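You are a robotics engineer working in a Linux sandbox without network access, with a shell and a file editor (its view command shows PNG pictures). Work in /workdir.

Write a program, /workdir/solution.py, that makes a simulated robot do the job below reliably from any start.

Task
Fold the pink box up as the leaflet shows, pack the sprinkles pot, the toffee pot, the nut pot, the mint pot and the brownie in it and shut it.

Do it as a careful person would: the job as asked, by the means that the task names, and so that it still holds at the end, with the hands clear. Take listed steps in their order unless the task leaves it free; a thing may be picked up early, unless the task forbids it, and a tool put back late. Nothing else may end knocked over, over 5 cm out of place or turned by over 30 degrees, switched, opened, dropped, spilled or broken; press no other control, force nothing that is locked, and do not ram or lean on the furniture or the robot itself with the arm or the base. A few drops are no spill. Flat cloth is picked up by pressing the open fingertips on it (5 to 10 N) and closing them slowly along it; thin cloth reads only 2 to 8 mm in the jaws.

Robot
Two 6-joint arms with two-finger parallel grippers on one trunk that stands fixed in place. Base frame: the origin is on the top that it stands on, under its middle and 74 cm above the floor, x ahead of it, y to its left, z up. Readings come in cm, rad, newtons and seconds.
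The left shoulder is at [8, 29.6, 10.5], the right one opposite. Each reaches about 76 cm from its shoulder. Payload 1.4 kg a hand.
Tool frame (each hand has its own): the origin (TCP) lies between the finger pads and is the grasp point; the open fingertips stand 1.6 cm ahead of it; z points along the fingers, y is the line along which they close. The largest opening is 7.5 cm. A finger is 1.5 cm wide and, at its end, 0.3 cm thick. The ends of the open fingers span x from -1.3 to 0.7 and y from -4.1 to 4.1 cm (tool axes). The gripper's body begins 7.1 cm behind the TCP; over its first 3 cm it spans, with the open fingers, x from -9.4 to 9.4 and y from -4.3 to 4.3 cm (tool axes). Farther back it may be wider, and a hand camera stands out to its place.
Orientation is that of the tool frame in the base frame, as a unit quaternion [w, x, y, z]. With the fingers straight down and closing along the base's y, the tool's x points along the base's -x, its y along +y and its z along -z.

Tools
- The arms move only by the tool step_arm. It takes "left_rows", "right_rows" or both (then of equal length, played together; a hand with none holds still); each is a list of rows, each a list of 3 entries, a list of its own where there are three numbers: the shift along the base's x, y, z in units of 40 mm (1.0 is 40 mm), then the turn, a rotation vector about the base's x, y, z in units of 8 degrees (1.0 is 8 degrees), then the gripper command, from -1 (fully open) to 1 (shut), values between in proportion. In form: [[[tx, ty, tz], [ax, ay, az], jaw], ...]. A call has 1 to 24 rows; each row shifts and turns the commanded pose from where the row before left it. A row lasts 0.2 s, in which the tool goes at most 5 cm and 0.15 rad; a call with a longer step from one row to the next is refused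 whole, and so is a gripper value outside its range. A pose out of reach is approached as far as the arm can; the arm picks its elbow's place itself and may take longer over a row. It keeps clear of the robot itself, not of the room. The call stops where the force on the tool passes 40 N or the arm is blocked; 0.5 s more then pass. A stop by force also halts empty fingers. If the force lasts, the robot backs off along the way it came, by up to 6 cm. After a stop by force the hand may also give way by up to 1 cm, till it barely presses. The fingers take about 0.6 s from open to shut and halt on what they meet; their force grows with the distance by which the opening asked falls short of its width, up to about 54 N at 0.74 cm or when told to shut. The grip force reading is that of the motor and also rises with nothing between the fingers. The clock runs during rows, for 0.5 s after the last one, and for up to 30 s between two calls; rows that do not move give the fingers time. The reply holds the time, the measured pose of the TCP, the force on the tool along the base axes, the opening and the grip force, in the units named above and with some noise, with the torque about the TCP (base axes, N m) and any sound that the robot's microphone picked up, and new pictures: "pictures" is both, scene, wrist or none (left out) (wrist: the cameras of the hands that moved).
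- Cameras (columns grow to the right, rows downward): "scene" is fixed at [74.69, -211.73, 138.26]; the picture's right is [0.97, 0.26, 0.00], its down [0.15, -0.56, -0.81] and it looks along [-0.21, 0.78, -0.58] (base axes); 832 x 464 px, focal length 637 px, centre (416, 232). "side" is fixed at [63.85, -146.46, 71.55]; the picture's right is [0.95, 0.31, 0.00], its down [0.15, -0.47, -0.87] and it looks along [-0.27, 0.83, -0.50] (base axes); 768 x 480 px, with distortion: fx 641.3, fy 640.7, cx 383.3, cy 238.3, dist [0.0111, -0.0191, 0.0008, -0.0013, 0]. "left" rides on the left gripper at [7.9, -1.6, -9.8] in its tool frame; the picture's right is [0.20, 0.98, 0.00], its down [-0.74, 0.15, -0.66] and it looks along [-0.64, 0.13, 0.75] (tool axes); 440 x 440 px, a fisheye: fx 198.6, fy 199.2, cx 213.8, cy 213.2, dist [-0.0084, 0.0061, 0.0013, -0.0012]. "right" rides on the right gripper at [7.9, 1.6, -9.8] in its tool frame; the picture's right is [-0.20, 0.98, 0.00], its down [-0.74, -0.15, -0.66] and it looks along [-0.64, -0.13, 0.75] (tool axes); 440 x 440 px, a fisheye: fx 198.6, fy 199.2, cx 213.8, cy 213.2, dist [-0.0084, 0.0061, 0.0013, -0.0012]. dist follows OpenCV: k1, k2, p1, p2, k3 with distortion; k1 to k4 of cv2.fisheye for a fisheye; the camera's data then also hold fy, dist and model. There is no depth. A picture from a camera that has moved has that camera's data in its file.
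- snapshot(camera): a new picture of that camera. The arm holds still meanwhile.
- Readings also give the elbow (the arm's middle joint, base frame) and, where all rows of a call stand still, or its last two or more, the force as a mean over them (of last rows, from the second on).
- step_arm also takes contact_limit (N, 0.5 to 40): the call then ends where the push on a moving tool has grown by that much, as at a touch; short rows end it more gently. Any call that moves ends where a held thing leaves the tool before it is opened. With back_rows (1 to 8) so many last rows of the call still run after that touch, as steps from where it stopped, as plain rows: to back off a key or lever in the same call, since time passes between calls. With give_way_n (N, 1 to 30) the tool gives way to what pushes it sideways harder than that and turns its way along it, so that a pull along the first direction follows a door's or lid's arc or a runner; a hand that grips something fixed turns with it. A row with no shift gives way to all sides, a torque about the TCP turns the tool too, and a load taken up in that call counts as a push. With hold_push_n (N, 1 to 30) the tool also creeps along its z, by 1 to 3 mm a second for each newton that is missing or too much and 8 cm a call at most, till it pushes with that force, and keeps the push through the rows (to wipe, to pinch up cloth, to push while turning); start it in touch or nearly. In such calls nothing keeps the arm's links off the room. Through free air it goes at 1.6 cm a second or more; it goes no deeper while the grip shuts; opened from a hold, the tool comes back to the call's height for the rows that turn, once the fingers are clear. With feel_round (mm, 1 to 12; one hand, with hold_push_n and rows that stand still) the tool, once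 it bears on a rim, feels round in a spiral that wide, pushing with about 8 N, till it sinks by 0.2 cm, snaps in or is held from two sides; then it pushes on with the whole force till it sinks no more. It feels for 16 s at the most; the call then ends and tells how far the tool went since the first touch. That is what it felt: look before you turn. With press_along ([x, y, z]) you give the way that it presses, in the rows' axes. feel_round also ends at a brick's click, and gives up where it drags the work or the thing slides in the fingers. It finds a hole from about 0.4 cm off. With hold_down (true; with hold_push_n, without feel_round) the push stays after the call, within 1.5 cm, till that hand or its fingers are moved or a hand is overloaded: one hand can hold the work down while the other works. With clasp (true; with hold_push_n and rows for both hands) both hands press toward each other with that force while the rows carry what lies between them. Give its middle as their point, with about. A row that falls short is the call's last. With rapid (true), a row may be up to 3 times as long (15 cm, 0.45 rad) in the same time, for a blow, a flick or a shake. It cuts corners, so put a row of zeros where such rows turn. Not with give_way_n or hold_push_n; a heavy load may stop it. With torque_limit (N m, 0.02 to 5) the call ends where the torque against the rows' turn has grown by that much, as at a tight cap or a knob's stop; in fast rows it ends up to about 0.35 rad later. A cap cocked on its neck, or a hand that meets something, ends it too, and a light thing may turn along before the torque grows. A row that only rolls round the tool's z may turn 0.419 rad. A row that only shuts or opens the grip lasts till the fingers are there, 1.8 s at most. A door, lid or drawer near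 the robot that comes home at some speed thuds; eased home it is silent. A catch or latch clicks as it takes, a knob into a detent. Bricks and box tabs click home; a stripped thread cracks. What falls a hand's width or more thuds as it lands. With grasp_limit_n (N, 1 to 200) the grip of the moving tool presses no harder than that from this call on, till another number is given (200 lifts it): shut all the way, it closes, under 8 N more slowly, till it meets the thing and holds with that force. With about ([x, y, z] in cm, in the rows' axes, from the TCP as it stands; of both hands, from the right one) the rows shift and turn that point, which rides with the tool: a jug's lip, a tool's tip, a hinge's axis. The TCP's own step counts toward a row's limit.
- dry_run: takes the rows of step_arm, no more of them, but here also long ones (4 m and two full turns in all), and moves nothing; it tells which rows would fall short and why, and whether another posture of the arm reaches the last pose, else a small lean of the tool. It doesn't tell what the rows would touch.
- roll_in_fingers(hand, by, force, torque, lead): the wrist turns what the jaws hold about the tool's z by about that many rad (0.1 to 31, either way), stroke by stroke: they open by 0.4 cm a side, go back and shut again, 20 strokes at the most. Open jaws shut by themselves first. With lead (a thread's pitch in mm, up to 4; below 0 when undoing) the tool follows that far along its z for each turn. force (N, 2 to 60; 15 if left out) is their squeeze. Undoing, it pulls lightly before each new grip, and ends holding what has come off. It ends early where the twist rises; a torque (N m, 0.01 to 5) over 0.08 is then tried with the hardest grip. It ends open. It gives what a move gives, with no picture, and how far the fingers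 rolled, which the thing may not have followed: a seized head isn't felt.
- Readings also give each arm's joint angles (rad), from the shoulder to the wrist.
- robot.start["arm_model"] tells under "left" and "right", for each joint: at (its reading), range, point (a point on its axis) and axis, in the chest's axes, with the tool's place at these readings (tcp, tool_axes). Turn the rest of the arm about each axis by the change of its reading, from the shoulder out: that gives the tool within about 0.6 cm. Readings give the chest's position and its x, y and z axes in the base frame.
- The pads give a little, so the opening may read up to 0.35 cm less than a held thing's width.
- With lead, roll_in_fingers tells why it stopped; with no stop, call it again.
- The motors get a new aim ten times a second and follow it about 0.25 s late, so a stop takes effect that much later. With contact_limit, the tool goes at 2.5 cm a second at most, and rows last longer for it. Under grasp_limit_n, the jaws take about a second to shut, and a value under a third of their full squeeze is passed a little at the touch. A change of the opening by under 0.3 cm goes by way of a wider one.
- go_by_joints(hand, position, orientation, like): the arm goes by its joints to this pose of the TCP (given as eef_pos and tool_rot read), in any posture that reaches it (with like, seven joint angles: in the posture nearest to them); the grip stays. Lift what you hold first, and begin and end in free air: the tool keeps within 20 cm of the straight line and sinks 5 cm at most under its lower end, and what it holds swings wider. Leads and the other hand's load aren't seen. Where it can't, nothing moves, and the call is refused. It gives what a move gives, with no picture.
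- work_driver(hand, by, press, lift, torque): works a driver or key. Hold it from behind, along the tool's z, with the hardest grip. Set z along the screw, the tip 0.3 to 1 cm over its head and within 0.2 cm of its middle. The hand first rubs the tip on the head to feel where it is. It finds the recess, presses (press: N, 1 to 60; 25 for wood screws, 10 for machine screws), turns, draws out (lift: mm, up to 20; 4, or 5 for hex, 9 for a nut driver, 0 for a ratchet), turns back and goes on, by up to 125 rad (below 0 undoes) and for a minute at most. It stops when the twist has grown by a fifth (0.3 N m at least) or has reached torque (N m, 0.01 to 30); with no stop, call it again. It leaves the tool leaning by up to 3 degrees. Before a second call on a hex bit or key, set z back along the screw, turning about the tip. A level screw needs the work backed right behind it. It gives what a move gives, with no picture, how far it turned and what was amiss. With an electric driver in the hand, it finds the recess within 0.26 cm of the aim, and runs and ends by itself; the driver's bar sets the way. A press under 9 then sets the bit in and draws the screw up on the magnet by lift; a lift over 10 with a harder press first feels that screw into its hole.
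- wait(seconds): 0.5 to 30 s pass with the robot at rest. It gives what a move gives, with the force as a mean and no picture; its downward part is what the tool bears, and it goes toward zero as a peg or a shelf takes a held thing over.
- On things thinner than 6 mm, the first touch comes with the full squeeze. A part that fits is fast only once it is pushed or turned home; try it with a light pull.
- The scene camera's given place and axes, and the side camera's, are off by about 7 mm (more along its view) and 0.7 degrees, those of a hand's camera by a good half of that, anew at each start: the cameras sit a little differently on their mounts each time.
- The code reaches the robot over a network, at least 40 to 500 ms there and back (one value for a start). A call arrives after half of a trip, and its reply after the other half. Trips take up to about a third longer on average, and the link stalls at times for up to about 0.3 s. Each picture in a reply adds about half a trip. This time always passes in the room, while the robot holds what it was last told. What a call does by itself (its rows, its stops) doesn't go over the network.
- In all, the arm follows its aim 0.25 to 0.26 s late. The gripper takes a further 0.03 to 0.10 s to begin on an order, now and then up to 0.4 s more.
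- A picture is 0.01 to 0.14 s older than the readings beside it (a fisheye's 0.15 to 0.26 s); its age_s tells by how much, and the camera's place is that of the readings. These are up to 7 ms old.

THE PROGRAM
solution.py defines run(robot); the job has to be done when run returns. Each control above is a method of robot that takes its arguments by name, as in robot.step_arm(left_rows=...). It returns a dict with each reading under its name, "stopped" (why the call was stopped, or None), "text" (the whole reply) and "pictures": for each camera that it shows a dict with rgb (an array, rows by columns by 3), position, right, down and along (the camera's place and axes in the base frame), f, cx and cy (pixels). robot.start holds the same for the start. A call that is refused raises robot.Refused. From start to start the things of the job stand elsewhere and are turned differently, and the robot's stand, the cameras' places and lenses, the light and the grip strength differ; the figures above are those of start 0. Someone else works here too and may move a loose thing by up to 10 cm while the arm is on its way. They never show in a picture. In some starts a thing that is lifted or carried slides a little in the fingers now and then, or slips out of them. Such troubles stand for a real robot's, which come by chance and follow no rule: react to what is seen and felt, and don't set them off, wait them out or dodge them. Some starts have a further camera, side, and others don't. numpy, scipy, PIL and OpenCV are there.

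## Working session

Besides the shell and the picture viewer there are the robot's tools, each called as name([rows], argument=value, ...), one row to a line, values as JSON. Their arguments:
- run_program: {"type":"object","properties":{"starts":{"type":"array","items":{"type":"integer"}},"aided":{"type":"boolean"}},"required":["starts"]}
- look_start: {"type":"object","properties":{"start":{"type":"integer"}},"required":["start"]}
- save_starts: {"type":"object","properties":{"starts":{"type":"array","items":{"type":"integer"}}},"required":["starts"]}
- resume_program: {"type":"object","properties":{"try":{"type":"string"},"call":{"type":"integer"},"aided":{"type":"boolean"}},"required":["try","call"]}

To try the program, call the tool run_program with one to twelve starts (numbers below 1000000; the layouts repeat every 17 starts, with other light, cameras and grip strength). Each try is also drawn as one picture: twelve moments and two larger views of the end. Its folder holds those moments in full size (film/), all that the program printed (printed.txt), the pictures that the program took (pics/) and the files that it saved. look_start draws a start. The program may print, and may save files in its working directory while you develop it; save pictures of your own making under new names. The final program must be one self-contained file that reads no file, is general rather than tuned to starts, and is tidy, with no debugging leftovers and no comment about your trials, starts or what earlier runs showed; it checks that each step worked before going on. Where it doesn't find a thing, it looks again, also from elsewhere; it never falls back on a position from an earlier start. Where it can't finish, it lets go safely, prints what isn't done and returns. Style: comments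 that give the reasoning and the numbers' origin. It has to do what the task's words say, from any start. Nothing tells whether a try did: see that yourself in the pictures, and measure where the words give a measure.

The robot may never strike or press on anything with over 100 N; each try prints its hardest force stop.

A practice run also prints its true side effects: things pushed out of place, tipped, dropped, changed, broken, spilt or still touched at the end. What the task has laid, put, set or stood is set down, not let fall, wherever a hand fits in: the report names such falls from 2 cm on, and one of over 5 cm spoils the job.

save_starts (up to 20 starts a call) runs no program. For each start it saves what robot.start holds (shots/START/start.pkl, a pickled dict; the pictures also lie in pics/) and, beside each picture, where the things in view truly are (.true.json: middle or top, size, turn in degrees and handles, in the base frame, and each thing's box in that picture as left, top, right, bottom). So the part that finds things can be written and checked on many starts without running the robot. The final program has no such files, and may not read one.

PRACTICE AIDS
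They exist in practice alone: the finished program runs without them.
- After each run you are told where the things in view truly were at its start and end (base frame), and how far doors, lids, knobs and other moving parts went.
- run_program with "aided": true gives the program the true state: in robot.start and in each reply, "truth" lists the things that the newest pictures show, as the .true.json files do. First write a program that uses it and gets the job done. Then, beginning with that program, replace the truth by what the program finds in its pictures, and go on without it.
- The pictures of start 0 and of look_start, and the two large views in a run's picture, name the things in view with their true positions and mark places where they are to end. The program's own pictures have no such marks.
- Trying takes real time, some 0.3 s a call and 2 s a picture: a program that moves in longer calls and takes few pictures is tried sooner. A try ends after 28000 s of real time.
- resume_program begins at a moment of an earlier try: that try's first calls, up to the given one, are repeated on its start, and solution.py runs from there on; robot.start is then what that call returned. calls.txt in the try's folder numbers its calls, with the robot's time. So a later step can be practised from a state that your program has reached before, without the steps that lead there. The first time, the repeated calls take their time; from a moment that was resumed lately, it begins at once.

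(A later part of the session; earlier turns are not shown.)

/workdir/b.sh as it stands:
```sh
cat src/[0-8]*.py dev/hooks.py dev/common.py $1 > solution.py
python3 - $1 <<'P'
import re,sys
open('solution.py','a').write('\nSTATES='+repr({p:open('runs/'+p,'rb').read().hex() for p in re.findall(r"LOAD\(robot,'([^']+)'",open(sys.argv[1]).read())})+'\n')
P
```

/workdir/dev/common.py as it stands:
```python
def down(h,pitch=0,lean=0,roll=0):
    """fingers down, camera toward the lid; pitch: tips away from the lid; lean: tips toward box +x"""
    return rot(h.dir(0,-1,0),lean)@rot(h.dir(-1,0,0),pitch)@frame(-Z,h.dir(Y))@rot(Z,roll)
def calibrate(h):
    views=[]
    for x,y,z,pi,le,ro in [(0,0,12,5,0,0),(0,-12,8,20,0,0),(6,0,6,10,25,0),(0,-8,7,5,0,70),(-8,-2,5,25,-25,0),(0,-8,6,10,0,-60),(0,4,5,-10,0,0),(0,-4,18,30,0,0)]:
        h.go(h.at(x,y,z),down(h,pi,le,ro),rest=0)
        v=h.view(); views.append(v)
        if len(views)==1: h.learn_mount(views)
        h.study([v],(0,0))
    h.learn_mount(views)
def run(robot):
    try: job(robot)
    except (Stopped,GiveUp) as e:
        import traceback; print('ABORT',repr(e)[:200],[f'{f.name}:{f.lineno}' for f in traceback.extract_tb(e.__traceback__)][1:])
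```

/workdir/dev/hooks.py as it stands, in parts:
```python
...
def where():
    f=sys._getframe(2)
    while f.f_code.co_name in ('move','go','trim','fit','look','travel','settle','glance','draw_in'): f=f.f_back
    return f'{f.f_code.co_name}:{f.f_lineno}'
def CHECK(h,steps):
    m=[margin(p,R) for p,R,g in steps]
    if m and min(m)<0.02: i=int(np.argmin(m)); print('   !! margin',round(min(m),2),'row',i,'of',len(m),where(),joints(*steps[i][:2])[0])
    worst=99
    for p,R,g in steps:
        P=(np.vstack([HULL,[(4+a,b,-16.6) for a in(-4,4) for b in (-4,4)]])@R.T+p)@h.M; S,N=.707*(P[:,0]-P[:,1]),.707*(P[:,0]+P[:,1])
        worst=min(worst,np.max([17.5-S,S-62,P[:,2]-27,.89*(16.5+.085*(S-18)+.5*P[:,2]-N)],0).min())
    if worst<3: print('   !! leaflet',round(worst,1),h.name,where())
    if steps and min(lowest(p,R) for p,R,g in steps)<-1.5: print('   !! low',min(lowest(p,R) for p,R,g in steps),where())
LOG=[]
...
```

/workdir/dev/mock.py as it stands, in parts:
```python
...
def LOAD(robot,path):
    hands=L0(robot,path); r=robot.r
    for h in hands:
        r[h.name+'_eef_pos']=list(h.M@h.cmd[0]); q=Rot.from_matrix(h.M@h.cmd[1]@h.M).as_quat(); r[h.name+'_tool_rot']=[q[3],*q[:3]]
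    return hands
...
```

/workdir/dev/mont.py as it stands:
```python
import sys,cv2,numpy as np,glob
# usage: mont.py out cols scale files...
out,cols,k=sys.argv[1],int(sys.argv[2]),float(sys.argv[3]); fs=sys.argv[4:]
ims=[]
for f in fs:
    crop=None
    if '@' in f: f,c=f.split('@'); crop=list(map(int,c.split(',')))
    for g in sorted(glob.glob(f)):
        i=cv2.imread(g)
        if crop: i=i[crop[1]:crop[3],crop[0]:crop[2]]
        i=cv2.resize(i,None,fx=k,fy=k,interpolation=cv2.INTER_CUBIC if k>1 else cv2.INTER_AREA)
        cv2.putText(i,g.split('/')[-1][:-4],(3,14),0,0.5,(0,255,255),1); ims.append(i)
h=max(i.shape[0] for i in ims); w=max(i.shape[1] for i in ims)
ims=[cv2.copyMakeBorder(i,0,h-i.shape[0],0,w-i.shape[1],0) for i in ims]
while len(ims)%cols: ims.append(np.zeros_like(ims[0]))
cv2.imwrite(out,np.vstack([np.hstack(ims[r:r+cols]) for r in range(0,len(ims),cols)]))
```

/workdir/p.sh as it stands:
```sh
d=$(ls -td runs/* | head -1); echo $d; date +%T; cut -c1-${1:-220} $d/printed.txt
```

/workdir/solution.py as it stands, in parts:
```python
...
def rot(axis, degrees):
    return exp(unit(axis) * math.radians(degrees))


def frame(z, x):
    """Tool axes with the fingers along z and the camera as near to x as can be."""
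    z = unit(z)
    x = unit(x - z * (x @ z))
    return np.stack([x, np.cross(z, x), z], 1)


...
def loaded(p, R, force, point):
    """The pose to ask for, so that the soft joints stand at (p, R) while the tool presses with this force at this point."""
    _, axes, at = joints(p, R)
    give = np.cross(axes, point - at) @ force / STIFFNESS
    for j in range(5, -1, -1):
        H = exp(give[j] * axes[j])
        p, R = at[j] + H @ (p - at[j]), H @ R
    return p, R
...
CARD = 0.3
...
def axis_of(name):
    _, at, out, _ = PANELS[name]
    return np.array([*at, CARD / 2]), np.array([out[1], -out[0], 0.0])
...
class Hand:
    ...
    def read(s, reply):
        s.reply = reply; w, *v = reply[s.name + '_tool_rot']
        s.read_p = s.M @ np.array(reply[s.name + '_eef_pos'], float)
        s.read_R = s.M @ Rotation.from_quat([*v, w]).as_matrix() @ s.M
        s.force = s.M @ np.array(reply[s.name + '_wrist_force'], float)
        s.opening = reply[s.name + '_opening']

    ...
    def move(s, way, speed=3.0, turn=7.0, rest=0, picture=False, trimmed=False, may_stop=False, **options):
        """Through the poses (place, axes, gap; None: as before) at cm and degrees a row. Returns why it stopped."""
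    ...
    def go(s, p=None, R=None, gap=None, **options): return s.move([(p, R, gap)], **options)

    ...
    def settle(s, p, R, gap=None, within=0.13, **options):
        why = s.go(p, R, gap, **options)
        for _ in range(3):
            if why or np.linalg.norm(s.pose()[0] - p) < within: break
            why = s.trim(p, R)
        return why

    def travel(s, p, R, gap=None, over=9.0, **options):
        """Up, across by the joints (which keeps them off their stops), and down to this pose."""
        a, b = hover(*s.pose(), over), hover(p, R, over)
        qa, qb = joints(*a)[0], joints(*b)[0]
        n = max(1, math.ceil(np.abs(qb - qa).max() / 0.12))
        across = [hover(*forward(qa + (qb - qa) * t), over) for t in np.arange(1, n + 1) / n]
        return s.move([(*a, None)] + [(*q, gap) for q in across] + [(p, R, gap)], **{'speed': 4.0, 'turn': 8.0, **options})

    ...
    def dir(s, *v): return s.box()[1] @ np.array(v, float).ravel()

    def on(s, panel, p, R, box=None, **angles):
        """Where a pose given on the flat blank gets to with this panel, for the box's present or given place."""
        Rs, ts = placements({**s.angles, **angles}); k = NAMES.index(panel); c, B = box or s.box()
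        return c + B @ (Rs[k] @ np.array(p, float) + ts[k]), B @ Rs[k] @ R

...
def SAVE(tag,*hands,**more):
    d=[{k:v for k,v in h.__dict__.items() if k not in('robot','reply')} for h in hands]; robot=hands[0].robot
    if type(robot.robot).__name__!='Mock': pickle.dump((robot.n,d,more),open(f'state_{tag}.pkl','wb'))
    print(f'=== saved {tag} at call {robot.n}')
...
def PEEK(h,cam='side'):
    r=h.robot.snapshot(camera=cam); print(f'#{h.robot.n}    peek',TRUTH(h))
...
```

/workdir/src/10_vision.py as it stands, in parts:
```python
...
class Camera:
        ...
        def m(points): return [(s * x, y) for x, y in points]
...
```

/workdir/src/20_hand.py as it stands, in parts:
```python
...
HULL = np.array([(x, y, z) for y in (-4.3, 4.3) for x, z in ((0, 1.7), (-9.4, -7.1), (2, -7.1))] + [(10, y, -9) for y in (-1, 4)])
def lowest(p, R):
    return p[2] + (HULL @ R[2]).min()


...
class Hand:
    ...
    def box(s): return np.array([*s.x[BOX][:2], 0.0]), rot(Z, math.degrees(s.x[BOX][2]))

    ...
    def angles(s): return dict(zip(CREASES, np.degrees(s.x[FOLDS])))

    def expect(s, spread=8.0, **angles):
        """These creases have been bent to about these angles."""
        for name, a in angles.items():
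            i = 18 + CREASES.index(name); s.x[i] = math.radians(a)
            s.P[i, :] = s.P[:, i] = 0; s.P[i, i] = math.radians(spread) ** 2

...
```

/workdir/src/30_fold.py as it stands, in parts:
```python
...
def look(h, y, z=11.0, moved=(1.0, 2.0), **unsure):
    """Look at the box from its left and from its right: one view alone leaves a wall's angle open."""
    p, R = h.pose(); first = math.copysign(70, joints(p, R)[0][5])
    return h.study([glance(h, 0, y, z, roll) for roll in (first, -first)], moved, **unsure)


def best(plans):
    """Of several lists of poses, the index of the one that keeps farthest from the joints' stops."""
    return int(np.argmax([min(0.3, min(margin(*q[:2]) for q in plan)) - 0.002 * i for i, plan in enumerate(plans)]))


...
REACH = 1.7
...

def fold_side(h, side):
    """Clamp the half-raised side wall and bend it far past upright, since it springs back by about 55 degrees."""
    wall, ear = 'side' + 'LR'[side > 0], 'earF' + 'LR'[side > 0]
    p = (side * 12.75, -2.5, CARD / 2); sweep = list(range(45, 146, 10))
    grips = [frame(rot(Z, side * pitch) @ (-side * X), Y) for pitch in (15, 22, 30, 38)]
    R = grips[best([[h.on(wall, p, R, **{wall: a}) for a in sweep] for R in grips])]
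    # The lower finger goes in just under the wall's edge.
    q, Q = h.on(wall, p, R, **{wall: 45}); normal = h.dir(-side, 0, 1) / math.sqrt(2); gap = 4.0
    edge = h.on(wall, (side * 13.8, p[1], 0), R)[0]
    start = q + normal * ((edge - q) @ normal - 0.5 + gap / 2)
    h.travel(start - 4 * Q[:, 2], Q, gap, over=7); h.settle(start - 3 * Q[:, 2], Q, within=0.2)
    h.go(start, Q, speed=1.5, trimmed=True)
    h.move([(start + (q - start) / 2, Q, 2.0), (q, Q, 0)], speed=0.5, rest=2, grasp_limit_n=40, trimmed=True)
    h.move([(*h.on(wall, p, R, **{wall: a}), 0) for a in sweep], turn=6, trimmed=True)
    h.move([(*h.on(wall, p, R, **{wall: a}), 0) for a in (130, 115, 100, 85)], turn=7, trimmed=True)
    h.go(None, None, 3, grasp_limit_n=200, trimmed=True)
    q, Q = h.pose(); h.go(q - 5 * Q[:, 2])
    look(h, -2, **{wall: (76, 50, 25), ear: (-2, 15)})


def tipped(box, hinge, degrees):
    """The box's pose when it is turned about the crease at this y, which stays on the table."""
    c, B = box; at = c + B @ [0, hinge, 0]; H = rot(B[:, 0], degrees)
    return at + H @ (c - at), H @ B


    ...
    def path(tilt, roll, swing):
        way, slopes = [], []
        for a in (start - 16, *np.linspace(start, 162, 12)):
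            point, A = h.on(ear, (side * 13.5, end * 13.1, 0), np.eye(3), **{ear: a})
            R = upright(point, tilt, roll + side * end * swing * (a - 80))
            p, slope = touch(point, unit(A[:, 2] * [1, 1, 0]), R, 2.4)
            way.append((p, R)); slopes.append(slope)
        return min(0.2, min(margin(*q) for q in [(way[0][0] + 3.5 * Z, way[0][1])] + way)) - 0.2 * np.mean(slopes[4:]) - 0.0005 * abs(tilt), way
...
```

```bash
cd /workdir && python3 - <<'E'
s=open('src/30_fold.py').read()
a=s.index('def fold_side(h, side):'); b=s.index('def tipped(')
new='''WIDTH = {'side': 5.15, 'wing': 4.35, 'flap': 4.2}


def astride(name, along, pitch, cam, wall, hand, gap, depth=2.1):
    """A pose on the flat parent panel: the jaws lie astride this panel's free edge, turned about its crease by `hand`,
    and the outer pad's tip touches the panel, which is turned by `wall`, so deep below that edge."""
    at, axis = axis_of(name); out = np.cross(Z, axis)
    R = rot(axis, hand) @ frame(rot(Z, pitch) @ -out, cam * axis)
    tip = at + along * axis + rot(axis, wall) @ ((WIDTH[name[:4]] - depth) * out - CARD / 2 * Z)
    return tip + rot(axis, hand) @ Z * gap / 2 - REACH * R[:, 2], R


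# Panel's angle, hand's angle and gap while the outer finger takes over from the clamp and presses the panel flat.
FLATTEN = ((150, 138, 1.0), (156, 124, 1.8), (162, 108, 2.6), (168, 97, 3.0), (175, 92, 3.0))


def fold_side(h, side):
    """Clamp the half-raised side wall and fold it flat on the base, since it springs back by about 75 degrees."""
    wall, ear = 'side' + 'LR'[side > 0], 'earF' + 'LR'[side > 0]
    up = [(a, a, CARD) for a in range(45, 146, 10)]
    def pose(grip, *where, **more): return h.on('base', *astride(wall, *grip, *where, **more))
    grips = [(side * 3.2, side * pitch, -side) for pitch in (15, 22, 30, 38)]
    grip = grips[best([[pose(g, *w) for w in up + list(FLATTEN)] for g in grips])]
    # The lower finger goes in just under the wall's edge.
    q, Q = pose(grip, 45, 45, CARD); normal = h.dir(-side, 0, 1) / math.sqrt(2); gap = 4.0
    edge = h.on(wall, (side * 13.8, 0, 0), Q)[0]
    start = q + normal * ((edge - q) @ normal - 0.5 + gap / 2) + 0.4 * Q[:, 2]
    h.travel(start - 4 * Q[:, 2], Q, gap, over=7); h.settle(start - 3 * Q[:, 2], Q, within=0.2)
    h.go(start, Q, speed=1.5, trimmed=True)
    h.move([(start + (q - start) / 2, Q, 2.0), (q, Q, 0)], speed=0.5, rest=2, grasp_limit_n=40, trimmed=True)
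    h.move([(*pose(grip, *w), 0) for w in up], turn=6, trimmed=True); PEEK(h)
    for w in FLATTEN:
        p, R = pose(grip, *w); h.go(*loaded(p, R, -12 * Z, p), w[2], turn=5, trimmed=True); PEEK(h)
    h.move([(*pose(grip, *w), w[2]) for w in FLATTEN[-2::-1]], turn=5, trimmed=True); PEEK(h)
    h.move([(*pose(grip, a, a, CARD), 0) for a in (145, 130, 115, 100)], turn=6, trimmed=True); PEEK(h)
    h.go(None, None, 3, grasp_limit_n=200, trimmed=True)
    q, Q = h.pose(); h.go(q - 5 * Q[:, 2])
    look(h, -2, **{wall: (90, 75, 50, 25), ear: (-10, 10), 'earB' + ear[-1]: (-10,)})


'''
open('src/30_fold.py','w').write(s[:a]+new+s[b:])
E
cat > dev/e1.py <<'E'
def job(robot):
    h,g=LOAD(robot,'032_start3/state_a.pkl')
    for side in (-1,1): fold_side(h,side)
    SAVE('b',h,g)
E
sh b.sh dev/e1.py && python3 dev/mock.py 3 && python3 - <<'E'
import sys; sys.path.insert(0,'.')
from solution import *
for side in(-1,1):
    w='side'+'LR'[side>0]
    print(astride(w,side*3.2,side*22,-side,45,45,.3)); 
E
```

```text
   !! low -3.006398388417172 fold_side:680
   !! low -2.834970899772747 fold_side:680
   !! low -2.14729467010375 fold_side:680
   !! low -1.6548770030636657 fold_side:681
   !! low -1.5342417217765485 fold_side:682
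   !! low -2.100979112863863 fold_side:678
   !! low -3.5475239972025 fold_side:680
   !! low -3.2626587254275807 fold_side:680
   !! low -2.1890749599268626 fold_side:680
   !! low -2.2706344229020203 fold_side:681
   !! low -2.197668824202573 fold_side:682
mock done
(array([-11.92,  -2.56,   3.42]), array([[ 0.26,  0.71,  0.66],
       [ 0.93,  0.  , -0.37],
       [-0.26,  0.71, -0.66]]))
(array([11.92, -2.56,  3.42]), array([[-0.26,  0.71, -0.66],
       [ 0.93,  0.  , -0.37],
       [-0.26, -0.71, -0.66]]))
```

```bash
cd /workdir && python3 - <<'E'
s=open('dev/hooks.py').read()
s=s.replace("    if steps and min(lowest(p,R) for p,R,g in steps)<-1.5: print('   !! low',min(lowest(p,R) for p,R,g in steps),where())",
"""    def low(p,R,g):
        H=HULL.copy(); k=H[:,2]>0; H[k,1]*=(g/2+.3)/4.3; return p[2]+(H@R[2]).min()
    if steps and min(low(*q) for q in steps)<-.5: print('   !! low',round(min(low(*q) for q in steps),2),where())""")
open('dev/hooks.py','w').write(s)
E
sh b.sh dev/e1.py && python3 dev/mock.py 3
```

```text
   !! low -0.51 fold_side:680
   !! low -0.76 fold_side:680
   !! low -0.77 fold_side:680
   !! low -0.59 fold_side:680
   !! low -0.56 fold_side:680
   !! low -1.23 fold_side:680
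   !! low -1.23 fold_side:680
   !! low -0.99 fold_side:680
mock done
```

resume_program(try="032_start3", call=77, aided=true)

```text
start 3: the program ran to its end; ended at 216 s after 54 calls; force stops 0; side effects: none; picture: runs/040_start3/film.png
truly, at the start (base frame, cm): pink box middle [28.0, -39.6, 0.2], turned 65.0 degrees; sprinkles pot middle [63.9, -45.2, 1.4], turned -133.0 degrees; pink box inside top [27.8, -39.6, 0.3], turned 65.0 degrees; toffee pot middle [25.9, -4.9, 1.4], turned -165.0 degrees; nut pot middle [50.9, -29.2, 1.4], turned 129.0 degrees; mint pot middle [53.1, -51.7, 1.4], turned 152.0 degrees; brownie middle [54.9, -60.0, 1.2], turned -46.0 degrees; pink box left side middle [23.2, -49.8, 0.2], turned to 0.0 degrees (shut 90.0, open 0.0); pink box left back ear middle [12.6, -44.8, 0.2], turned to 0.0 degrees (shut 90.0, open 0.0); black shaft seal middle [28.3, 15.6, 0.7], turned -43.0 degrees; pink box left front ear middle [33.8, -54.8, 0.2], turned to -0.0 degrees (shut 90.0, open 0.0); pink box back wall middle [17.4, -34.6, 0.2], turned to -0.0 degrees (shut 90.0, open 0.0); pink box left lid wing middle [2.6, -39.0, 0.2], turned to 0.0 degrees (shut 90.0, open 0.0); pink box front wall middle [38.6, -44.6, 0.2], turned to -0.0 degrees (shut 90.0, open 0.0); pink box lid middle [7.2, -29.9, 0.2], turned to 0.0 degrees (shut 90.0, open 0.0); pink box wall top middle [41.2, -45.9, 0.2], turned to -0.0 degrees (shut 90.0, open 0.0)
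truly, at the end (base frame, cm): pink box middle [26.0, -40.8, 0.2], turned 69.0 degrees; sprinkles pot middle [63.9, -45.2, 1.4], turned -133.0 degrees; pink box inside top [25.8, -40.7, 0.3], turned 69.0 degrees; toffee pot middle [25.9, -4.9, 1.4], turned -165.0 degrees; nut pot middle [50.9, -29.2, 1.4], turned 129.0 degrees; mint pot middle [53.1, -51.7, 1.4], turned 152.0 degrees; brownie middle [54.9, -60.0, 1.2], turned -46.0 degrees; pink box right side middle [29.3, -32.2, 2.7], turned to 78.5 degrees (shut 90.0, open 0.0); pink box left side middle [22.6, -49.4, 2.7], turned to 76.5 degrees (shut 90.0, open 0.0); pink box front wall middle [36.9, -45.0, 0.2], turned to -0.1 degrees (shut 90.0, open 0.0); pink box right front ear middle [40.3, -36.4, 2.6], turned to -1.6 degrees (shut 90.0, open 0.0); pink box back wall middle [15.0, -36.5, 0.2], turned to 0.0 degrees (shut 90.0, open 0.0); pink box left front ear middle [33.6, -53.7, 2.6], turned to -1.5 degrees (shut 90.0, open 0.0); pink box wall top middle [39.6, -46.0, 0.2], turned to 0.1 degrees (shut 90.0, open 0.0); pink box right back ear middle [18.4, -28.0, 2.6], turned to -1.3 degrees (shut 90.0, open 0.0); pink box left back ear middle [11.7, -45.2, 2.6], turned to -1.2 degrees (shut 90.0, open 0.0)
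truly, parts that move: pink box left side turns from 90 (shut) to 0 (open) degrees: 0 at the start, 0 to 141.9 on the way, 76.5 at the end; pink box left back ear turns from 90 (shut) to 0 (open) degrees: 0 at the start, -9.4 to 0 on the way, -1.2 at the end; pink box left front ear turns from 90 (shut) to 0 (open) degrees: -0 at the start, -9.3 to 15.3 on the way, -1.5 at the end; pink box back wall turns from 90 (shut) to 0 (open) degrees: -0 at the start, -0.5 to 2.2 on the way, 0 at the end; pink box left lid wing turns from 90 (shut) to 0 (open) degrees: 0 at the start, 0 to 0 on the way, 0 at the end; pink box front wall turns from 90 (shut) to 0 (open) degrees: -0 at the start, -0.1 to 0.7 on the way, -0.1 at the end; pink box lid turns from 90 (shut) to 0 (open) degrees: 0 at the start, 0 to 0 on the way, 0 at the end; pink box wall top turns from 90 (shut) to 0 (open) degrees: -0 at the start, -0 to 0.2 on the way, 0.1 at the end
fold_side:678   t=189 box[ 5.06 -3.26  3.34] err[ 0.03 -0.21  0.79] r[-0.3 -1.3 -1.2] F[-1. -2.  8.] o=0.31/0.00 g=36.4  
#111    peek BOX[25.6,-39.8,0.2] 67 tilt0 earBR=-10 earFL=-2 earFR=-10 sideL=77 sideR=142
   !! low -1.59 fold_side:680
#112r fold_side:680   t=190 box[ 5.   -2.98  2.79] err[1.49 0.04 2.04] r[ 0.6 -7.8 -1.4] F[ 1. -3.  8.] o=1.08/1.00 g=4.2  
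#113    peek BOX[25.5,-39.9,0.2] 67 tilt0 earBR=-6 earFL=-2 earFR=-7 sideL=77 sideR=140
   !! low -1.58 fold_side:680
#114r fold_side:680   t=192 box[ 4.99 -2.77  2.5 ] err[1.53 0.04 1.37] r[-0.4 -6.3 -0.5] F[ 2. -2.  8.] o=1.86/1.80 g=3.3  
#115    peek BOX[25.2,-40.3,0.2] 66 tilt0 earBR=-4 earFL=-2 earFR=-5 sideL=77 sideR=136
   !! low -1.34 fold_side:680
#116r fold_side:680   t=194 box[ 5.43 -2.61  2.51] err[ 1.74 -0.12  0.99] r[-0.5 -6.2  0.1] F[ 2. -1. 10.] o=2.56/2.60 g=0.0  
#117    peek BOX[24.9,-40.7,0.2] 65 tilt0 earFL=-2 sideL=77 sideR=114
   !! low -0.77 fold_side:680
#118r fold_side:680   t=196 box[ 5.83 -2.56  2.4 ] err[ 1.86 -0.2   0.77] r[-0.6 -6.6  0.8] F[ 4.  0. 11.] o=3.01/3.00 g=0.2  
#119    peek BOX[24.8,-40.9,0.2] 65 tilt0 earFL=-2 sideL=77 sideR=100
   !! low -0.57 fold_side:680
#120r fold_side:680   t=197 box[ 5.89 -2.54  2.22] err[ 1.72 -0.18  0.79] r[-0.6 -5.8  0.7] F[ 5.  0. 18.] o=3.01/3.00 g=0.0  
#121    peek BOX[24.8,-40.9,0.2] 65 tilt0 earFL=-2 sideL=77 sideR=95
   !! low -0.56 fold_side:681
#122r fold_side:681   t=200 box[ 4.47 -3.02  2.31] err[-0.28  0.03  0.07] r[ 1.   0.8 -0.7] F[1. 1. 1.] o=1.06/1.00 g=2.1  
#123    peek BOX[24.1,-42.5,0.2] 64 tilt0 sideL=76 sideR=126
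#124r fold_side:682   t=203 box[ 8.26 -2.87  4.6 ] err[0.19 0.18 0.11] r[ 0.  -1.2  1.1] F[-0. -0. -1.] o=0.24/0.00 g=34.8  
#125    peek BOX[26.0,-40.6,1.4] 69 tilt5 back=2 earFR=-2 sideL=76 sideR=97
#126r fold_side:683   t=204 box[ 7.92 -2.96  4.57] err[-0.15  0.11  0.07] r[-0.1 -0.2  0.4] F[-0.  2. -1.] o=3.02/3.00 g=0.3  
#127r fold_side:684   t=206 box[ 6.86 -2.27  9.37] err[-0.16 -0.58  0.05] r[-1.2  0.1 -0.7] F[-0. -0. -1.] o=3.02/3.00 g=0.0  
#128r fold_side:685   t=210 box[-0.06 -2.09 11.16] err[-0.06 -0.07  0.16] r[-0.3 -0.5  0.8] F[ 2.  3. -1.] o=7.48/7.50 g=0.0  
#130r fold_side:685   t=215 box[-0.03 -1.99 11.06] err[-0.03  0.03  0.06] r[ 0.1 -0.3 -1. ] F[ 1. -2.  1.] o=7.48/7.50 g=0.0  
#131    fit r 119/156+262/323 90/110+230/297 box[ 26.8 -40.3] 69.3 sideR=82~0.4 earFR=-2~0.6 earBR=-2~0.6 | T: BOX[26.0,-40.8,0.2] 69 tilt0 earFL=-2 earFR=-2 sideL=76 sideR=78
=== saved b at call 131
```

```bash
cd /workdir && sh p.sh 170 | head -32; python3 dev/mont.py /tmp/m.png 4 2.0 'runs/040_start3/pics/*_side.png@220,130,440,330'; python3 -c "
import cv2;print(cv2.imread('/tmp/m.png').shape)"
```

```text
runs/040_start3
21:19:34
#78r fold_side:675   t=135 box[-14.39  -1.2    5.88] err[0.07 0.02 0.26] r[-0.8  0.   0.1] F[ 2.  2. -1.] o=4.0/4.00 g=0.0  
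#79r fold_side:675   t=136 box[-13.75  -1.41   5.2 ] err[0.05 0.19 0.24] r[ 0.  -0.2  0.2] F[-2. -1.  0.] o=4.0/4.00 g=0.0  
#80r fold_side:675   t=137 box[-13.83  -1.65   4.95] err[0.02 0.14 0.23] r[-0.2  0.1  0.5] F[-0.  2.  0.] o=4.0/4.00 g=0.1  
#81r fold_side:676   t=138 box[-11.93  -2.34   3.15] err[-0.05  0.58  0.4 ] r[ 1.2 -0.1  0.4] F[-9.  2.  9.] o=4.0/4.00 g=0.1  
#82r fold_side:677   t=140 box[-11.64  -2.63   3.54] err[0.34 0.14 0.36] r[ 0.7 -1.5 -0.4] F[ 2. -0.  1.] o=0.22/0.00 g=57.2  
#83r fold_side:678   t=145 box[-4.88 -3.29  3.03] err[ 0.02 -0.51  0.46] r[-1.   0.4  0.7] F[ 0. -1.  8.] o=0.34/0.00 g=35.3  
#84    peek BOX[24.6,-39.9,0.2] 71 tilt0 earBL=-9 earFL=-9 earFR=18 sideL=142 sideR=25
   !! low -0.74 fold_side:680
#85r fold_side:680   t=146 box[-4.94 -2.87  2.57] err[-1.38 -0.48  1.78] r[-1.8  6.7 -0.4] F[-2. -2.  9.] o=0.99/1.00 g=3.2  
#86    peek BOX[24.4,-39.7,0.2] 71 tilt0 earBL=-4 earFL=-4 earFR=18 sideL=138 sideR=25
   !! low -1.0 fold_side:680
#87r fold_side:680   t=148 box[-4.97 -2.69  2.47] err[-1.54 -0.69  1.46] r[-2.8  6.1 -1.1] F[-3. -1.  7.] o=1.67/1.80 g=3.5  
#88    peek BOX[24.4,-39.6,0.2] 71 tilt0 earFL=-2 earFR=18 sideL=135 sideR=25
   !! low -1.01 fold_side:680
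#89r fold_side:680   t=150 box[-5.5  -2.63  2.49] err[-2.05 -1.    1.18] r[-3.2  6.8 -1.9] F[-3.  0.  8.] o=2.62/2.60 g=0.1  
#90    peek BOX[24.5,-39.4,0.2] 71 tilt0 earFL=-2 sideL=115 sideR=25
   !! low -0.83 fold_side:680
#91r fold_side:680   t=152 box[-5.65 -2.64  2.36] err[-2.03 -1.07  0.93] r[-2.8  6.2 -1.3] F[-3.  1. 10.] o=2.98/3.00 g=0.1  
#92    peek BOX[24.6,-39.1,0.2] 72 tilt0 earFL=-2 sideL=101 sideR=25
   !! low -0.8 fold_side:680
#93r fold_side:680   t=153 box[-5.79 -2.6   2.13] err[-1.99 -0.99  0.87] r[-2.5  6.1 -1.4] F[-3.  4. 17.] o=2.99/3.00 g=0.1  
#94    peek BOX[24.6,-39.1,0.2] 72 tilt0 earFL=-2 sideL=98 sideR=25
#95r fold_side:681   t=156 box[-4.51 -2.75  2.22] err[ 0.11  0.03 -0.04] r[ 0.9 -1.1  1. ] F[1. 1. 3.] o=0.99/1.00 g=2.5  
#96    peek BOX[25.1,-37.4,0.2] 74 tilt0 earFL=-2 sideL=126 sideR=25
#97r fold_side:682   t=159 box[-8.3  -2.76  4.65] err[-0.4   0.02  0.17] r[-0.4  1.1 -1.5] F[ 1.  1. -2.] o=0.25/0.00 g=34.5  
#98    peek BOX[25.1,-40.2,1.5] 68 tilt5 back=2 earBL=-2 earFL=-2 sideL=96 sideR=24
#99r fold_side:683   t=160 box[-8.03 -2.8   4.62] err[-0.13 -0.02  0.13] r[-0.3  0.1 -0.5] F[ 1.  1. -0.] o=3.03/3.00 g=0.0  
#100r fold_side:684   t=161 box[-7.49 -1.42  9.33] err[-0.3  -0.49  0.15] r[-1.4  0.5 -0.5] F[ 0.  0. -1.] o=3.03/3.00 g=0.1  
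#101r fold_side:685   t=165 box[-0.16 -2.01 11.07] err[-0.16  0.01  0.07] r[-0.5  0.5 -1.1] F[ 0.  2. -1.] o=7.52/7.50 g=0.0  
#103r fold_side:685   t=170 box[-0.19 -1.95 11.12] err[-0.18  0.08  0.12] r[-0.   0.4  0.8] F[ 2.  2. -2.] o=7.52/7.50 g=0.0  
(1600, 1760, 3)
```

View /tmp/m.png

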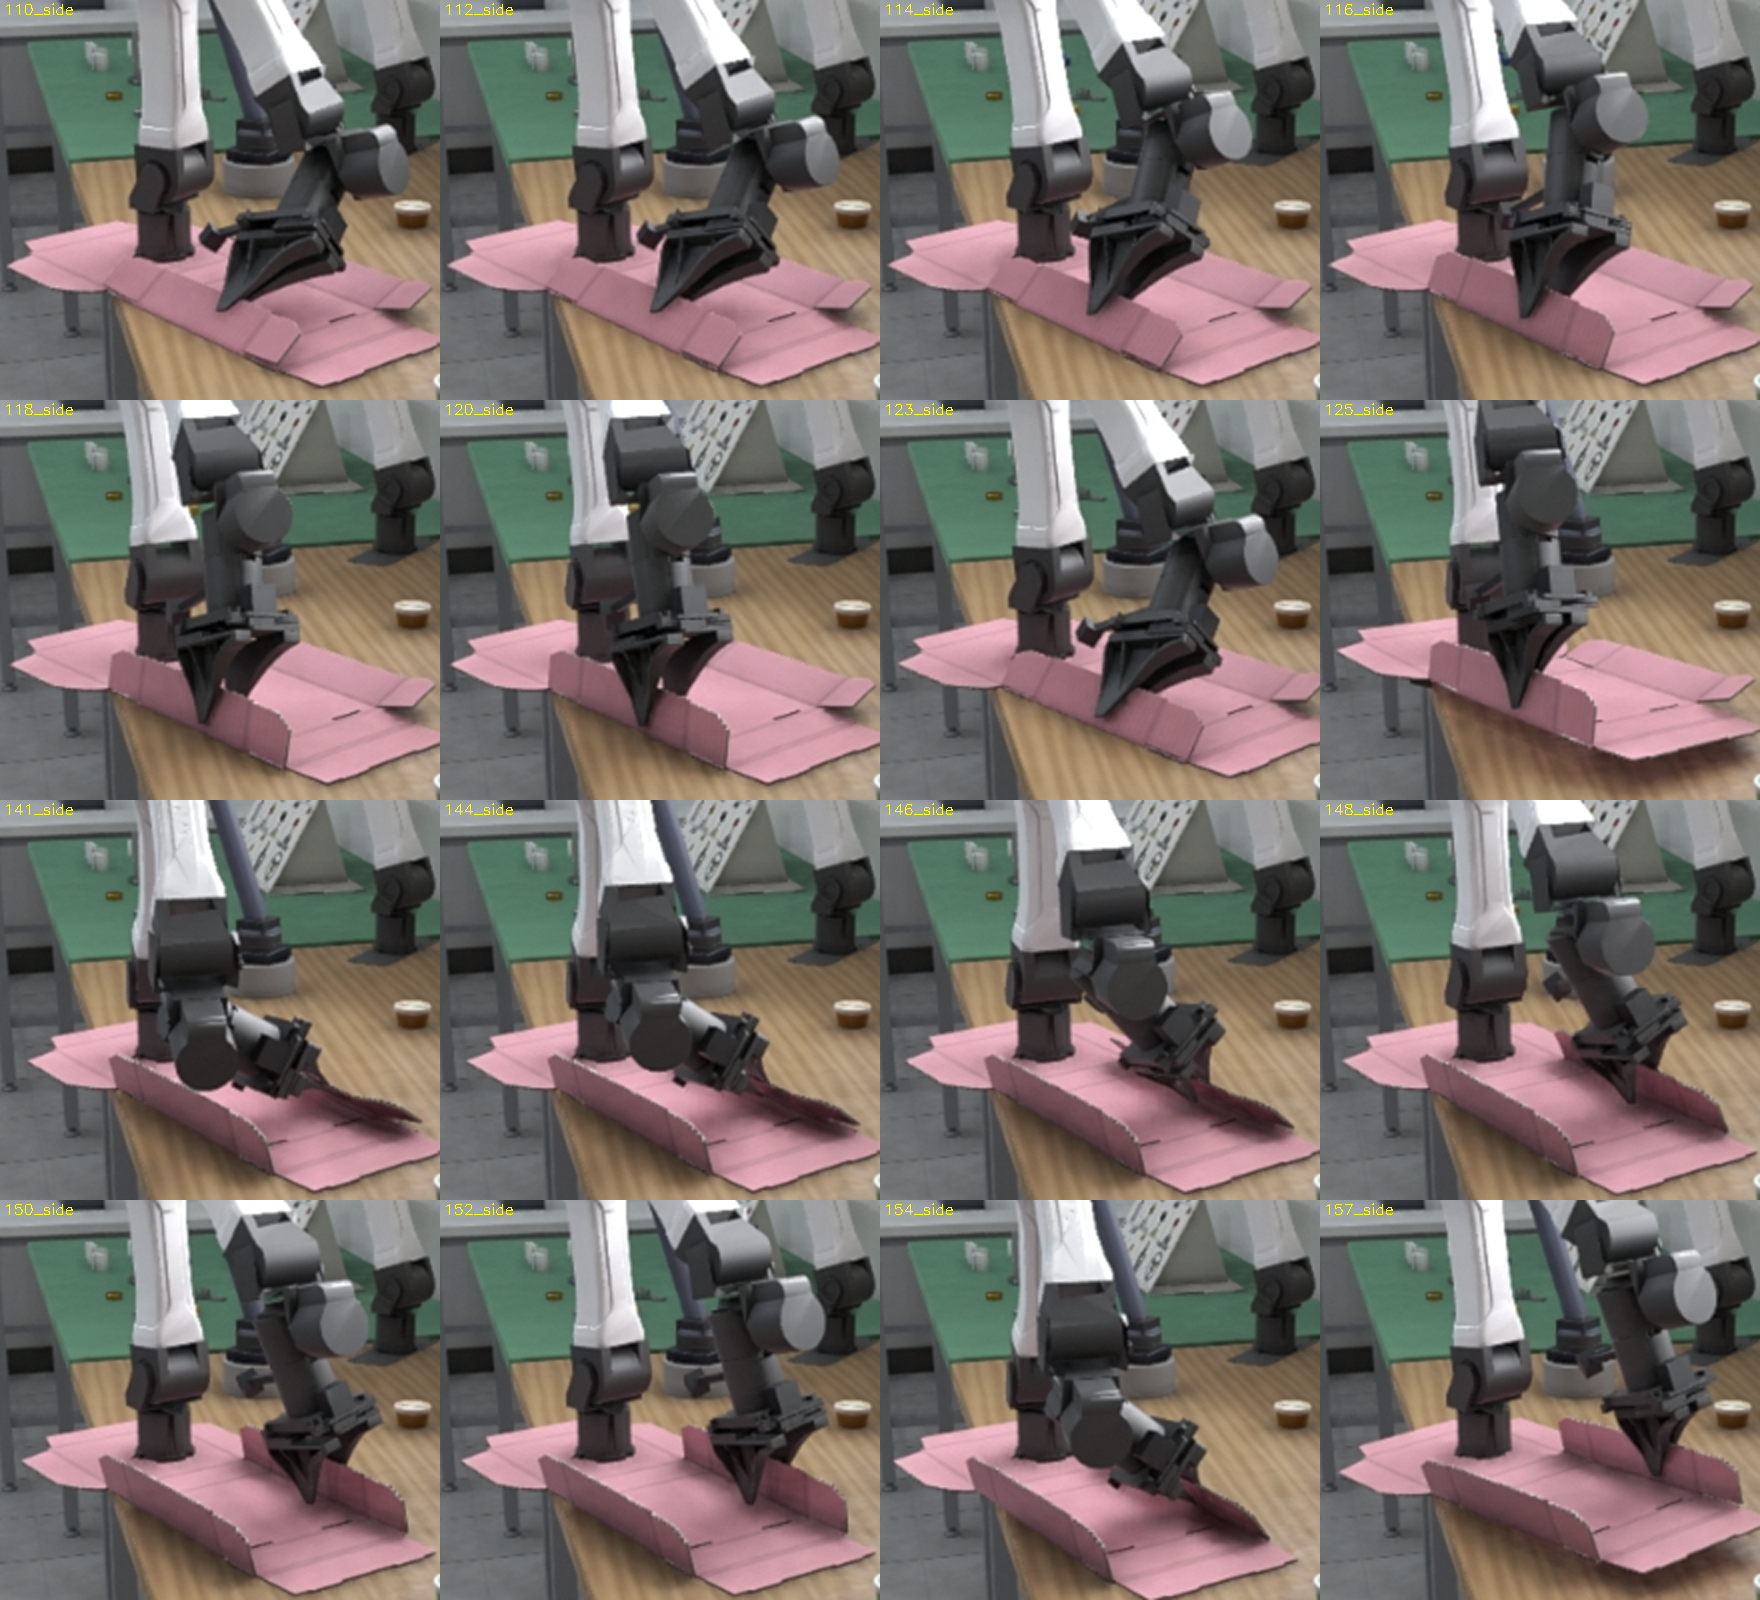

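```bash
cd /workdir && for r in 022 023 024 025 026; do echo == $r; grep -o "T: .*\|^#[0-9]* [a-z_]*:[0-9]* .*" runs/${r}_start3/printed.txt | cut -c1-170 | sed 's/BOX \[/[/; s/tilt 0,//' | tail -16; done
```

```text
== 022
#21 lift:554           t=33 box[10.6  -1.2   1.73] err[-0.   -0.01  0.46] r[-0.1 -0.3 -0.1] F[-3.  4. 24.] o=7.48/7.35 g=0.1  
#22 lift:555           t=34 box[10.44 -1.3   1.74] err[ 0.53 -0.1   0.5 ] r[-0.4 -1.7 -0.5] F[ 7.  6. 25.] o=6.69/0.00 g=5.1  
#23 lift:564           t=36 box[ 9.47 -1.74  2.02] err[ 1.4  -0.55  0.58] r[-1.2 -4.5 -1.5] F[ 9.  5. 24.] o=6.39/0.00 g=7.6  
T: [28.0, -40.3, 0.2] 64.0  sideR=7.4
#24 lift:564           t=38 box[ 8.52 -1.85  2.33] err[ 0.67 -0.66  0.47] r[-1.4 -2.2 -1.5] F[ 1.  1. 16.] o=4.3/0.00 g=0.1  
T: [28.1, -40.3, 0.2] 64.0 tilt 0
#25 lift:564           t=40 box[ 7.64 -1.89  2.38] err[ 0.09 -0.69  0.13] r[-1.  -0.3 -1.8] F[ 1. -2.  5.] o=2.02/0.00 g=0.1  
T: [28.2, -40.2, 0.2] 64.0 tilt 0
#26 lift:564           t=41 box[ 6.99 -1.54  2.42] err[-0.21 -0.35 -0.16] r[ 0.1  0.7 -2. ] F[ 0. -2. -0.] o=0.0/0.00 g=4.5  
T: [28.3, -40.0, 0.2] 64.0 tilt 0
#27 lift:564           t=42 box[ 6.68 -1.39  2.65] err[-0.24 -0.21 -0.11] r[ 0.1  0.6 -2. ] F[ 0. -0.  1.] o=0.0/0.00 g=4.0  
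T: [28.3, -40.0, 0.2] 64.0 tilt 0
#28 lift:565           t=44 box[ 9.25 -1.35  3.25] err[-0.07 -0.14  0.48] r[-0.1 -0.6 -0.7] F[-7.  5. 24.] o=6.94/6.96 g=0.1  
#29 lift:565           t=45 box[ 9.37 -1.88  5.17] err[ 0.04 -0.65 -0.11] r[-1.1 -0.7 -0.6] F[-0. -0. -1.] o=6.98/6.96 g=0.0  
#30 run:570            t=46 box[ 6.48 -2.67  6.9 ] err[ 0.47 -0.65 -0.1 ] r[-1.5 -1.7 -1.2] F[-1.  3. -1.] o=6.98/6.96 g=0.1  
T: [28.6, -39.8, 0.2] 64.0 tilt 0
== 023
#21 lift:555           t=33 box[10.57 -1.25  1.61] err[0.01 0.05 0.55] r[-0.2 -0.3  0.1] F[-4.  5. 27.] o=7.47/7.45 g=0.1  
#22 lift:556           t=34 box[10.33 -1.35  1.55] err[ 0.75 -0.04  0.54] r[-0.3 -2.  -0.3] F[ 7.  8. 28.] o=6.71/0.00 g=14.1  
#23 lift:565           t=36 box[10.15 -1.39  1.68] err[ 1.07 -0.09  0.56] r[-0.3 -2.6 -0.6] F[ 9.  6. 26.] o=6.69/0.00 g=14.6  
T: 
#24 lift:565           t=37 box[ 9.97 -1.43  1.85] err[ 1.4  -0.13  0.59] r[-0.4 -3.5 -0.7] F[ 8.  7. 28.] o=6.67/0.00 g=15.7  
T: 
#25 lift:565           t=38 box[ 9.81 -1.48  2.07] err[ 1.43 -0.18  0.64] r[-0.4 -3.8 -0.9] F[ 8.  7. 28.] o=6.61/0.00 g=15.3  
T: 
#26 lift:565           t=40 box[ 9.83 -1.56  2.32] err[ 1.56 -0.26  0.7 ] r[-0.6 -4.5 -0.2] F[ 6.  6. 21.] o=6.25/0.00 g=12.4  
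T: 
#27 lift:565           t=41 box[10.04 -1.73  2.72] err[0. 0. 0.] r[0. 0. 0.] F[-1.  3.  4.] o=5.69/0.00 g=0.1 stopped in row 1 (right hand): the force on the tool passed 
T: 
#28 lift:567           t=43 box[12.03 -1.78  3.44] err[-0.02 -0.02 -0.09] r[-0.1  0.4  0.5] F[-2.  1. -0.] o=6.95/6.95 g=0.0  
#29 lift:567           t=44 box[12.14 -2.22  5.8 ] err[ 0.09 -0.45 -0.23] r[-0.7  0.3  0.4] F[-0. -1. -1.] o=6.95/6.95 g=0.0  
#30 run:572            t=45 box[ 6.27 -2.4   6.75] err[ 0.27 -0.38 -0.25] r[-1.2 -0.7 -0.9] F[-1.  3. -1.] o=6.95/6.95 g=0.0  
T: 
== 024
#17 lift:554           t=28 box[10.81 -1.1   5.96] err[-0.21  0.34  0.11] r[ 0.9 -0.1  1.3] F[ 0. -0.  0.] o=6.5/6.55 g=0.0  
#18 lift:554           t=30 box[10.88 -1.1   2.98] err[-0.15  0.34  0.12] r[ 0.9 -0.   0.8] F[-0. -0.  1.] o=6.5/6.55 g=0.0  
#19 lift:554           t=31 box[11.12 -1.59  2.83] err[ 0.09 -0.15 -0.03] r[-0.4 -0.1 -0.1] F[-2.  0.  0.] o=6.5/6.55 g=0.1  
T: 
#21 lift:555           t=33 box[11.06 -1.29  1.67] err[0.03 0.04 0.47] r[-0.1  0.1 -0. ] F[-3.  4. 25.] o=6.44/6.55 g=0.1  
#22 lift:556           t=34 box[10.92 -1.41  1.64] err[ 0.87 -0.08  0.47] r[-0.5 -1.9 -0.6] F[ 6.  6. 24.] o=5.44/0.00 g=8.5  
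#23 lift:565           t=36 box[10.64 -1.53  2.04] err[ 1.17 -0.2   0.56] r[-0.8 -2.9 -0.7] F[ 5.  4. 22.] o=5.28/0.00 g=11.6  
T: 
#24 lift:565           t=38 box[10.42 -1.75  2.42] err[ 1.27 -0.42  0.58] r[-1.  -3.4 -0.6] F[-1.  4. 17.] o=4.04/0.00 g=0.1  
T: 
#25 lift:567           t=39 box[10.14 -2.22  2.72] err[ 0.98 -0.87  0.22] r[-1.7 -2.4 -1.1] F[ 1. -1.  2.] o=6.38/6.38 g=0.0  
#26 lift:567           t=40 box[ 9.59 -2.04  4.87] err[ 0.42 -0.67 -0.15] r[-1.5 -1.  -1.4] F[ 1. -0. -1.] o=6.44/6.38 g=0.0  
#27 run:572            t=41 box[ 6.68 -2.95  6.87] err[ 0.67 -0.93 -0.13] r[-2.6 -1.6 -1.7] F[ 1.  2. -1.] o=6.44/6.38 g=0.1  
T: 
== 025
#50 lift:563           t=70 box[-8.65 -3.43  5.71] err[-0.31 -0.93 -0.19] r[-1.7  0.6  1.3] F[-0. -0. -1.] o=7.44/7.50 g=0.1  
#51 run:576            t=72 box[-5.29 -2.44  6.77] err[-0.29 -0.42 -0.23] r[-1.1  0.6  1.1] F[ 2.  1. -1.] o=7.44/7.50 g=0.0  
T: 
#53 lift:554           t=74 box[-10.52  -2.12   4.59] err[-0.04  0.32 -0.24] r[ 1.   0.3 -0.9] F[-1. -2.  0.] o=7.44/7.45 g=0.0  
#54 lift:554           t=75 box[-10.51  -2.41   2.77] err[-0.04  0.02 -0.05] r[-0.1 -0.   0.1] F[0. 0. 2.] o=7.44/7.45 g=0.0  
#55 lift:554           t=76 box[-10.56  -2.59   2.76] err[-0.08 -0.15 -0.07] r[-0.6  0.1  0.1] F[-0. -0.  2.] o=7.44/7.45 g=0.0  
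T: 
#57 lift:555           t=79 box[-10.54  -2.37   1.67] err[-0.04  0.04  0.54] r[-0.3 -0.   0.2] F[ 3.  5. 28.] o=7.41/7.45 g=0.0  
#58 lift:556           t=80 box[-10.6   -2.56   1.94] err[0. 0. 0.] r[0. 0. 0.] F[-2.  4. 11.] o=6.29/0.00 g=7.6 stopped in row 3 (right hand): the force on the tool pass
#59 lift:562           t=83 box[-9.2  -2.21  2.56] err[-2.63 -2.2   1.45] r[-4.4  8.7  0.8] F[-8. -1. 20.] o=5.71/0.00 g=9.3  
T: 
#60 lift:563           t=84 box[-9.63 -2.67  2.9 ] err[-0.43 -0.44  0.13] r[-0.7  1.8 -0.5] F[-0.  1.  6.] o=4.46/0.00 g=0.1  
#61 lift:563           t=86 box[-10.51  -2.72   3.59] err[-1.31 -0.49  0.52] r[-0.8  4.6 -0.6] F[-3.  1.  7.] o=7.44/7.50 g=0.1  
#62 lift:563           t=86 box[-9.33 -2.65  5.7 ] err[-0.13 -0.42 -0.37] r[-0.5  0.7  0.1] F[-1. -0. -1.] o=7.5/7.50 g=0.1  
#63 run:576            t=88 box[-5.17 -2.14  6.62] err[-0.17 -0.12 -0.38] r[-0.2  0.7  0.6] F[ 1.  3. -1.] o=7.5/7.50 g=0.1  
T: 
== 026
#69 run:569            t=95 box[-10.57  -2.89   1.93] err[-0.68 -0.45  0.49] r[-1.1  1.8  0.8] F[-1.  6. 23.] o=5.47/0.00 g=4.7  
T: [27.0, -40.7, 0.2] 64.0  earFL=0.5
#71 run:572            t=97 box[-9.54 -3.    2.13] err[-1.81 -2.66  0.84] r[-6.1  4.5  2. ] F[-5.  0. 14.] o=2.51/0.00 g=0.1  
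T: [27.0, -40.8, 0.2] 64.0  earFL=0.5
#73 run:572            t=100 box[-7.07 -2.94  1.83] err[-2.39 -2.35  1.12] r[-5.1  7.3  2.2] F[-6. -2. 17.] o=0.02/0.00 g=6.1  
T: [27.3, -40.1, 0.2] 64.0  earFL=0.5
#75 run:572            t=102 box[-6.64 -2.99  1.79] err[-2.42 -2.04  1.43] r[-4.5  7.7  1.9] F[-6. -1. 15.] o=0.02/0.00 g=6.0  
T: [27.3, -39.8, 0.2] 65.0  earFL=0.5, earFR=0.5
#77 run:572            t=104 box[-6.43 -3.08  1.72] err[-2.52 -1.81  1.69] r[-3.8  8.3  1.7] F[-6. -2. 15.] o=0.02/0.00 g=6.7  
T: [27.3, -39.8, 0.2] 65.0  earFL=0.5, earFR=0.5
#79 run:573            t=108 box[-9.76 -2.79  2.06] err[ 0.76 -1.75  0.34] r[-5.  -2.6 -0.3] F[ 6. -0. 10.] o=0.02/0.00 g=6.4  
T: [26.8, -41.2, 0.2] 63.0  earFL=0.5
#81 run:574            t=110 box[-11.36  -2.77   2.67] err[-0.16 -0.34 -0.09] r[-0.9  0.2  0.1] F[-0. -1.  0.] o=7.49/7.50 g=0.0  
#82 run:574            t=111 box[-11.53  -3.07   6.44] err[-0.31 -0.62 -0.32] r[-1.5  0.5 -0. ] F[ 1. -1. -1.] o=7.49/7.50 g=0.1  
#83 run:574            t=113 box[-6.06 -2.82  6.79] err[-0.06 -0.8  -0.22] r[-2.2 -0.5  2.1] F[1. 2. 0.] o=7.49/7.50 g=0.1  
T: [26.8, -41.0, 0.2] 64.0  earFL=0.5, earFR=0.5
```

```bash
cd /workdir && python3 - <<'E'
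s=open('src/30_fold.py').read()
a=s.index("# Panel's angle, hand's angle and gap"); b=s.index('def fold_side(')
s=s[:a]+'''# The hand's lean and gap while the outer finger goes over the crease to the one that presses on the card.
FLATTEN = ((10, 6.8), (20, 6.1), (30, 5.4), (32, 4.7), (32, 4.0), (32, 3.2), (29, 2.4), (21, 1.9), (10, 1.5))


def flatten(h, name, spots):
    """Fold an upright panel flat on its parent: one finger holds that down, just beyond the panel's sweep."""
    at, axis = axis_of(name); out = np.cross(Z, axis); width = WIDTH[name[:4]]; c, B = h.box()
    anchor = min(width + 0.4, 7.0 - width * math.cos(math.radians(h.angles[name])))
    def pose(along, pitch, cam, lean, gap, z=0.0, press=0.0):
        R = rot(axis, lean) @ rot(out, pitch) @ frame(-Z, cam * axis)
        tip = at + along * axis - anchor * out + Z * (CARD / 2 + z + 0.45 * abs(R[2, 0]) + 0.3 * math.sin(math.radians(lean)))
        p = tip + gap / 2 * rot(axis, lean) @ out - REACH * R[:, 2]
        return (*loaded(c + B @ p, B @ R, -press * B @ (Z + 0.1 * out), c + B @ tip), gap)
    grips = [(np.array([*spot, 0]) @ axis, pitch, cam) for spot in spots for pitch in (0, 10, -10, 20, -20) for cam in (1, -1)]
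    grip = grips[best([[pose(*g, 0, 7.5, 6)] + [pose(*g, *w) for w in FLATTEN] for g in grips])]
    h.travel(*pose(*grip, 0, 7.5, 5.5), over=7, grasp_limit_n=25); h.settle(*pose(*grip, 0, 7.5, 0.8), within=0.2, speed=2)
    h.go(*pose(*grip, 0, 7.5, 0, 16), rest=1, trimmed=True)
    for w in FLATTEN:
        h.go(*pose(*grip, *w, 0, 20), turn=8, trimmed=True); PEEK(h)
    h.move([pose(*grip, *w, 0, 16) for w in FLATTEN[-2::-1]] + [pose(*grip, 0, 7.5, 0, 8), pose(*grip, 0, 7.5, 6)], turn=8, trimmed=True)


'''+s[b:]
a=s.index("    h.move([(*pose(grip, *w), 0) for w in up], turn=6"); b=s.index("    h.go(None, None, 3, grasp_limit_n=200, trimmed=True)\n    q, Q = h.pose(); h.go(q - 5 * Q[:, 2])\n    look(h, -2, **{wall: (90")
s=s[:a]+"    h.move([(*pose(grip, *w), 0) for w in up + up[-2:3:-1]], turn=6, trimmed=True)\n"+s[b:]
s=s.replace("for w in up + list(FLATTEN)]","for w in up]")
open('src/30_fold.py','w').write(s)
E
cat > dev/e1.py <<'E'
def job(robot):
    h,g=LOAD(robot,'040_start3/state_b.pkl')
    h.expect(2,sideL=76,sideR=78)
    for side in (-1,1):
        w='side'+'LR'[side>0]
        flatten(h,w,[(0,-2),(0,2)])
        look(h,-2,**{w:(95,76)})
    SAVE('b',h,g)
E
sh b.sh dev/e1.py && python3 dev/mock.py 3
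```

```text
   !! low -0.56 flatten:676
   !! low -0.61 flatten:678
   !! low -0.73 flatten:678
   !! low -1.07 flatten:678
   !! low -1.2 flatten:678
   !! low -1.24 flatten:678
   !! low -1.29 flatten:678
   !! low -1.2 flatten:678
   !! low -0.9 flatten:678
   !! low -0.78 flatten:678
   !! low -0.95 flatten:679
   !! low -0.58 flatten:676
   !! low -0.61 flatten:678
   !! low -0.92 flatten:678
   !! low -1.47 flatten:678
   !! low -1.65 flatten:678
   !! low -1.7 flatten:678
   !! low -1.77 flatten:678
   !! low -1.63 flatten:678
   !! low -1.19 flatten:678
   !! low -0.98 flatten:678
   !! low -1.44 flatten:679
mock done
```

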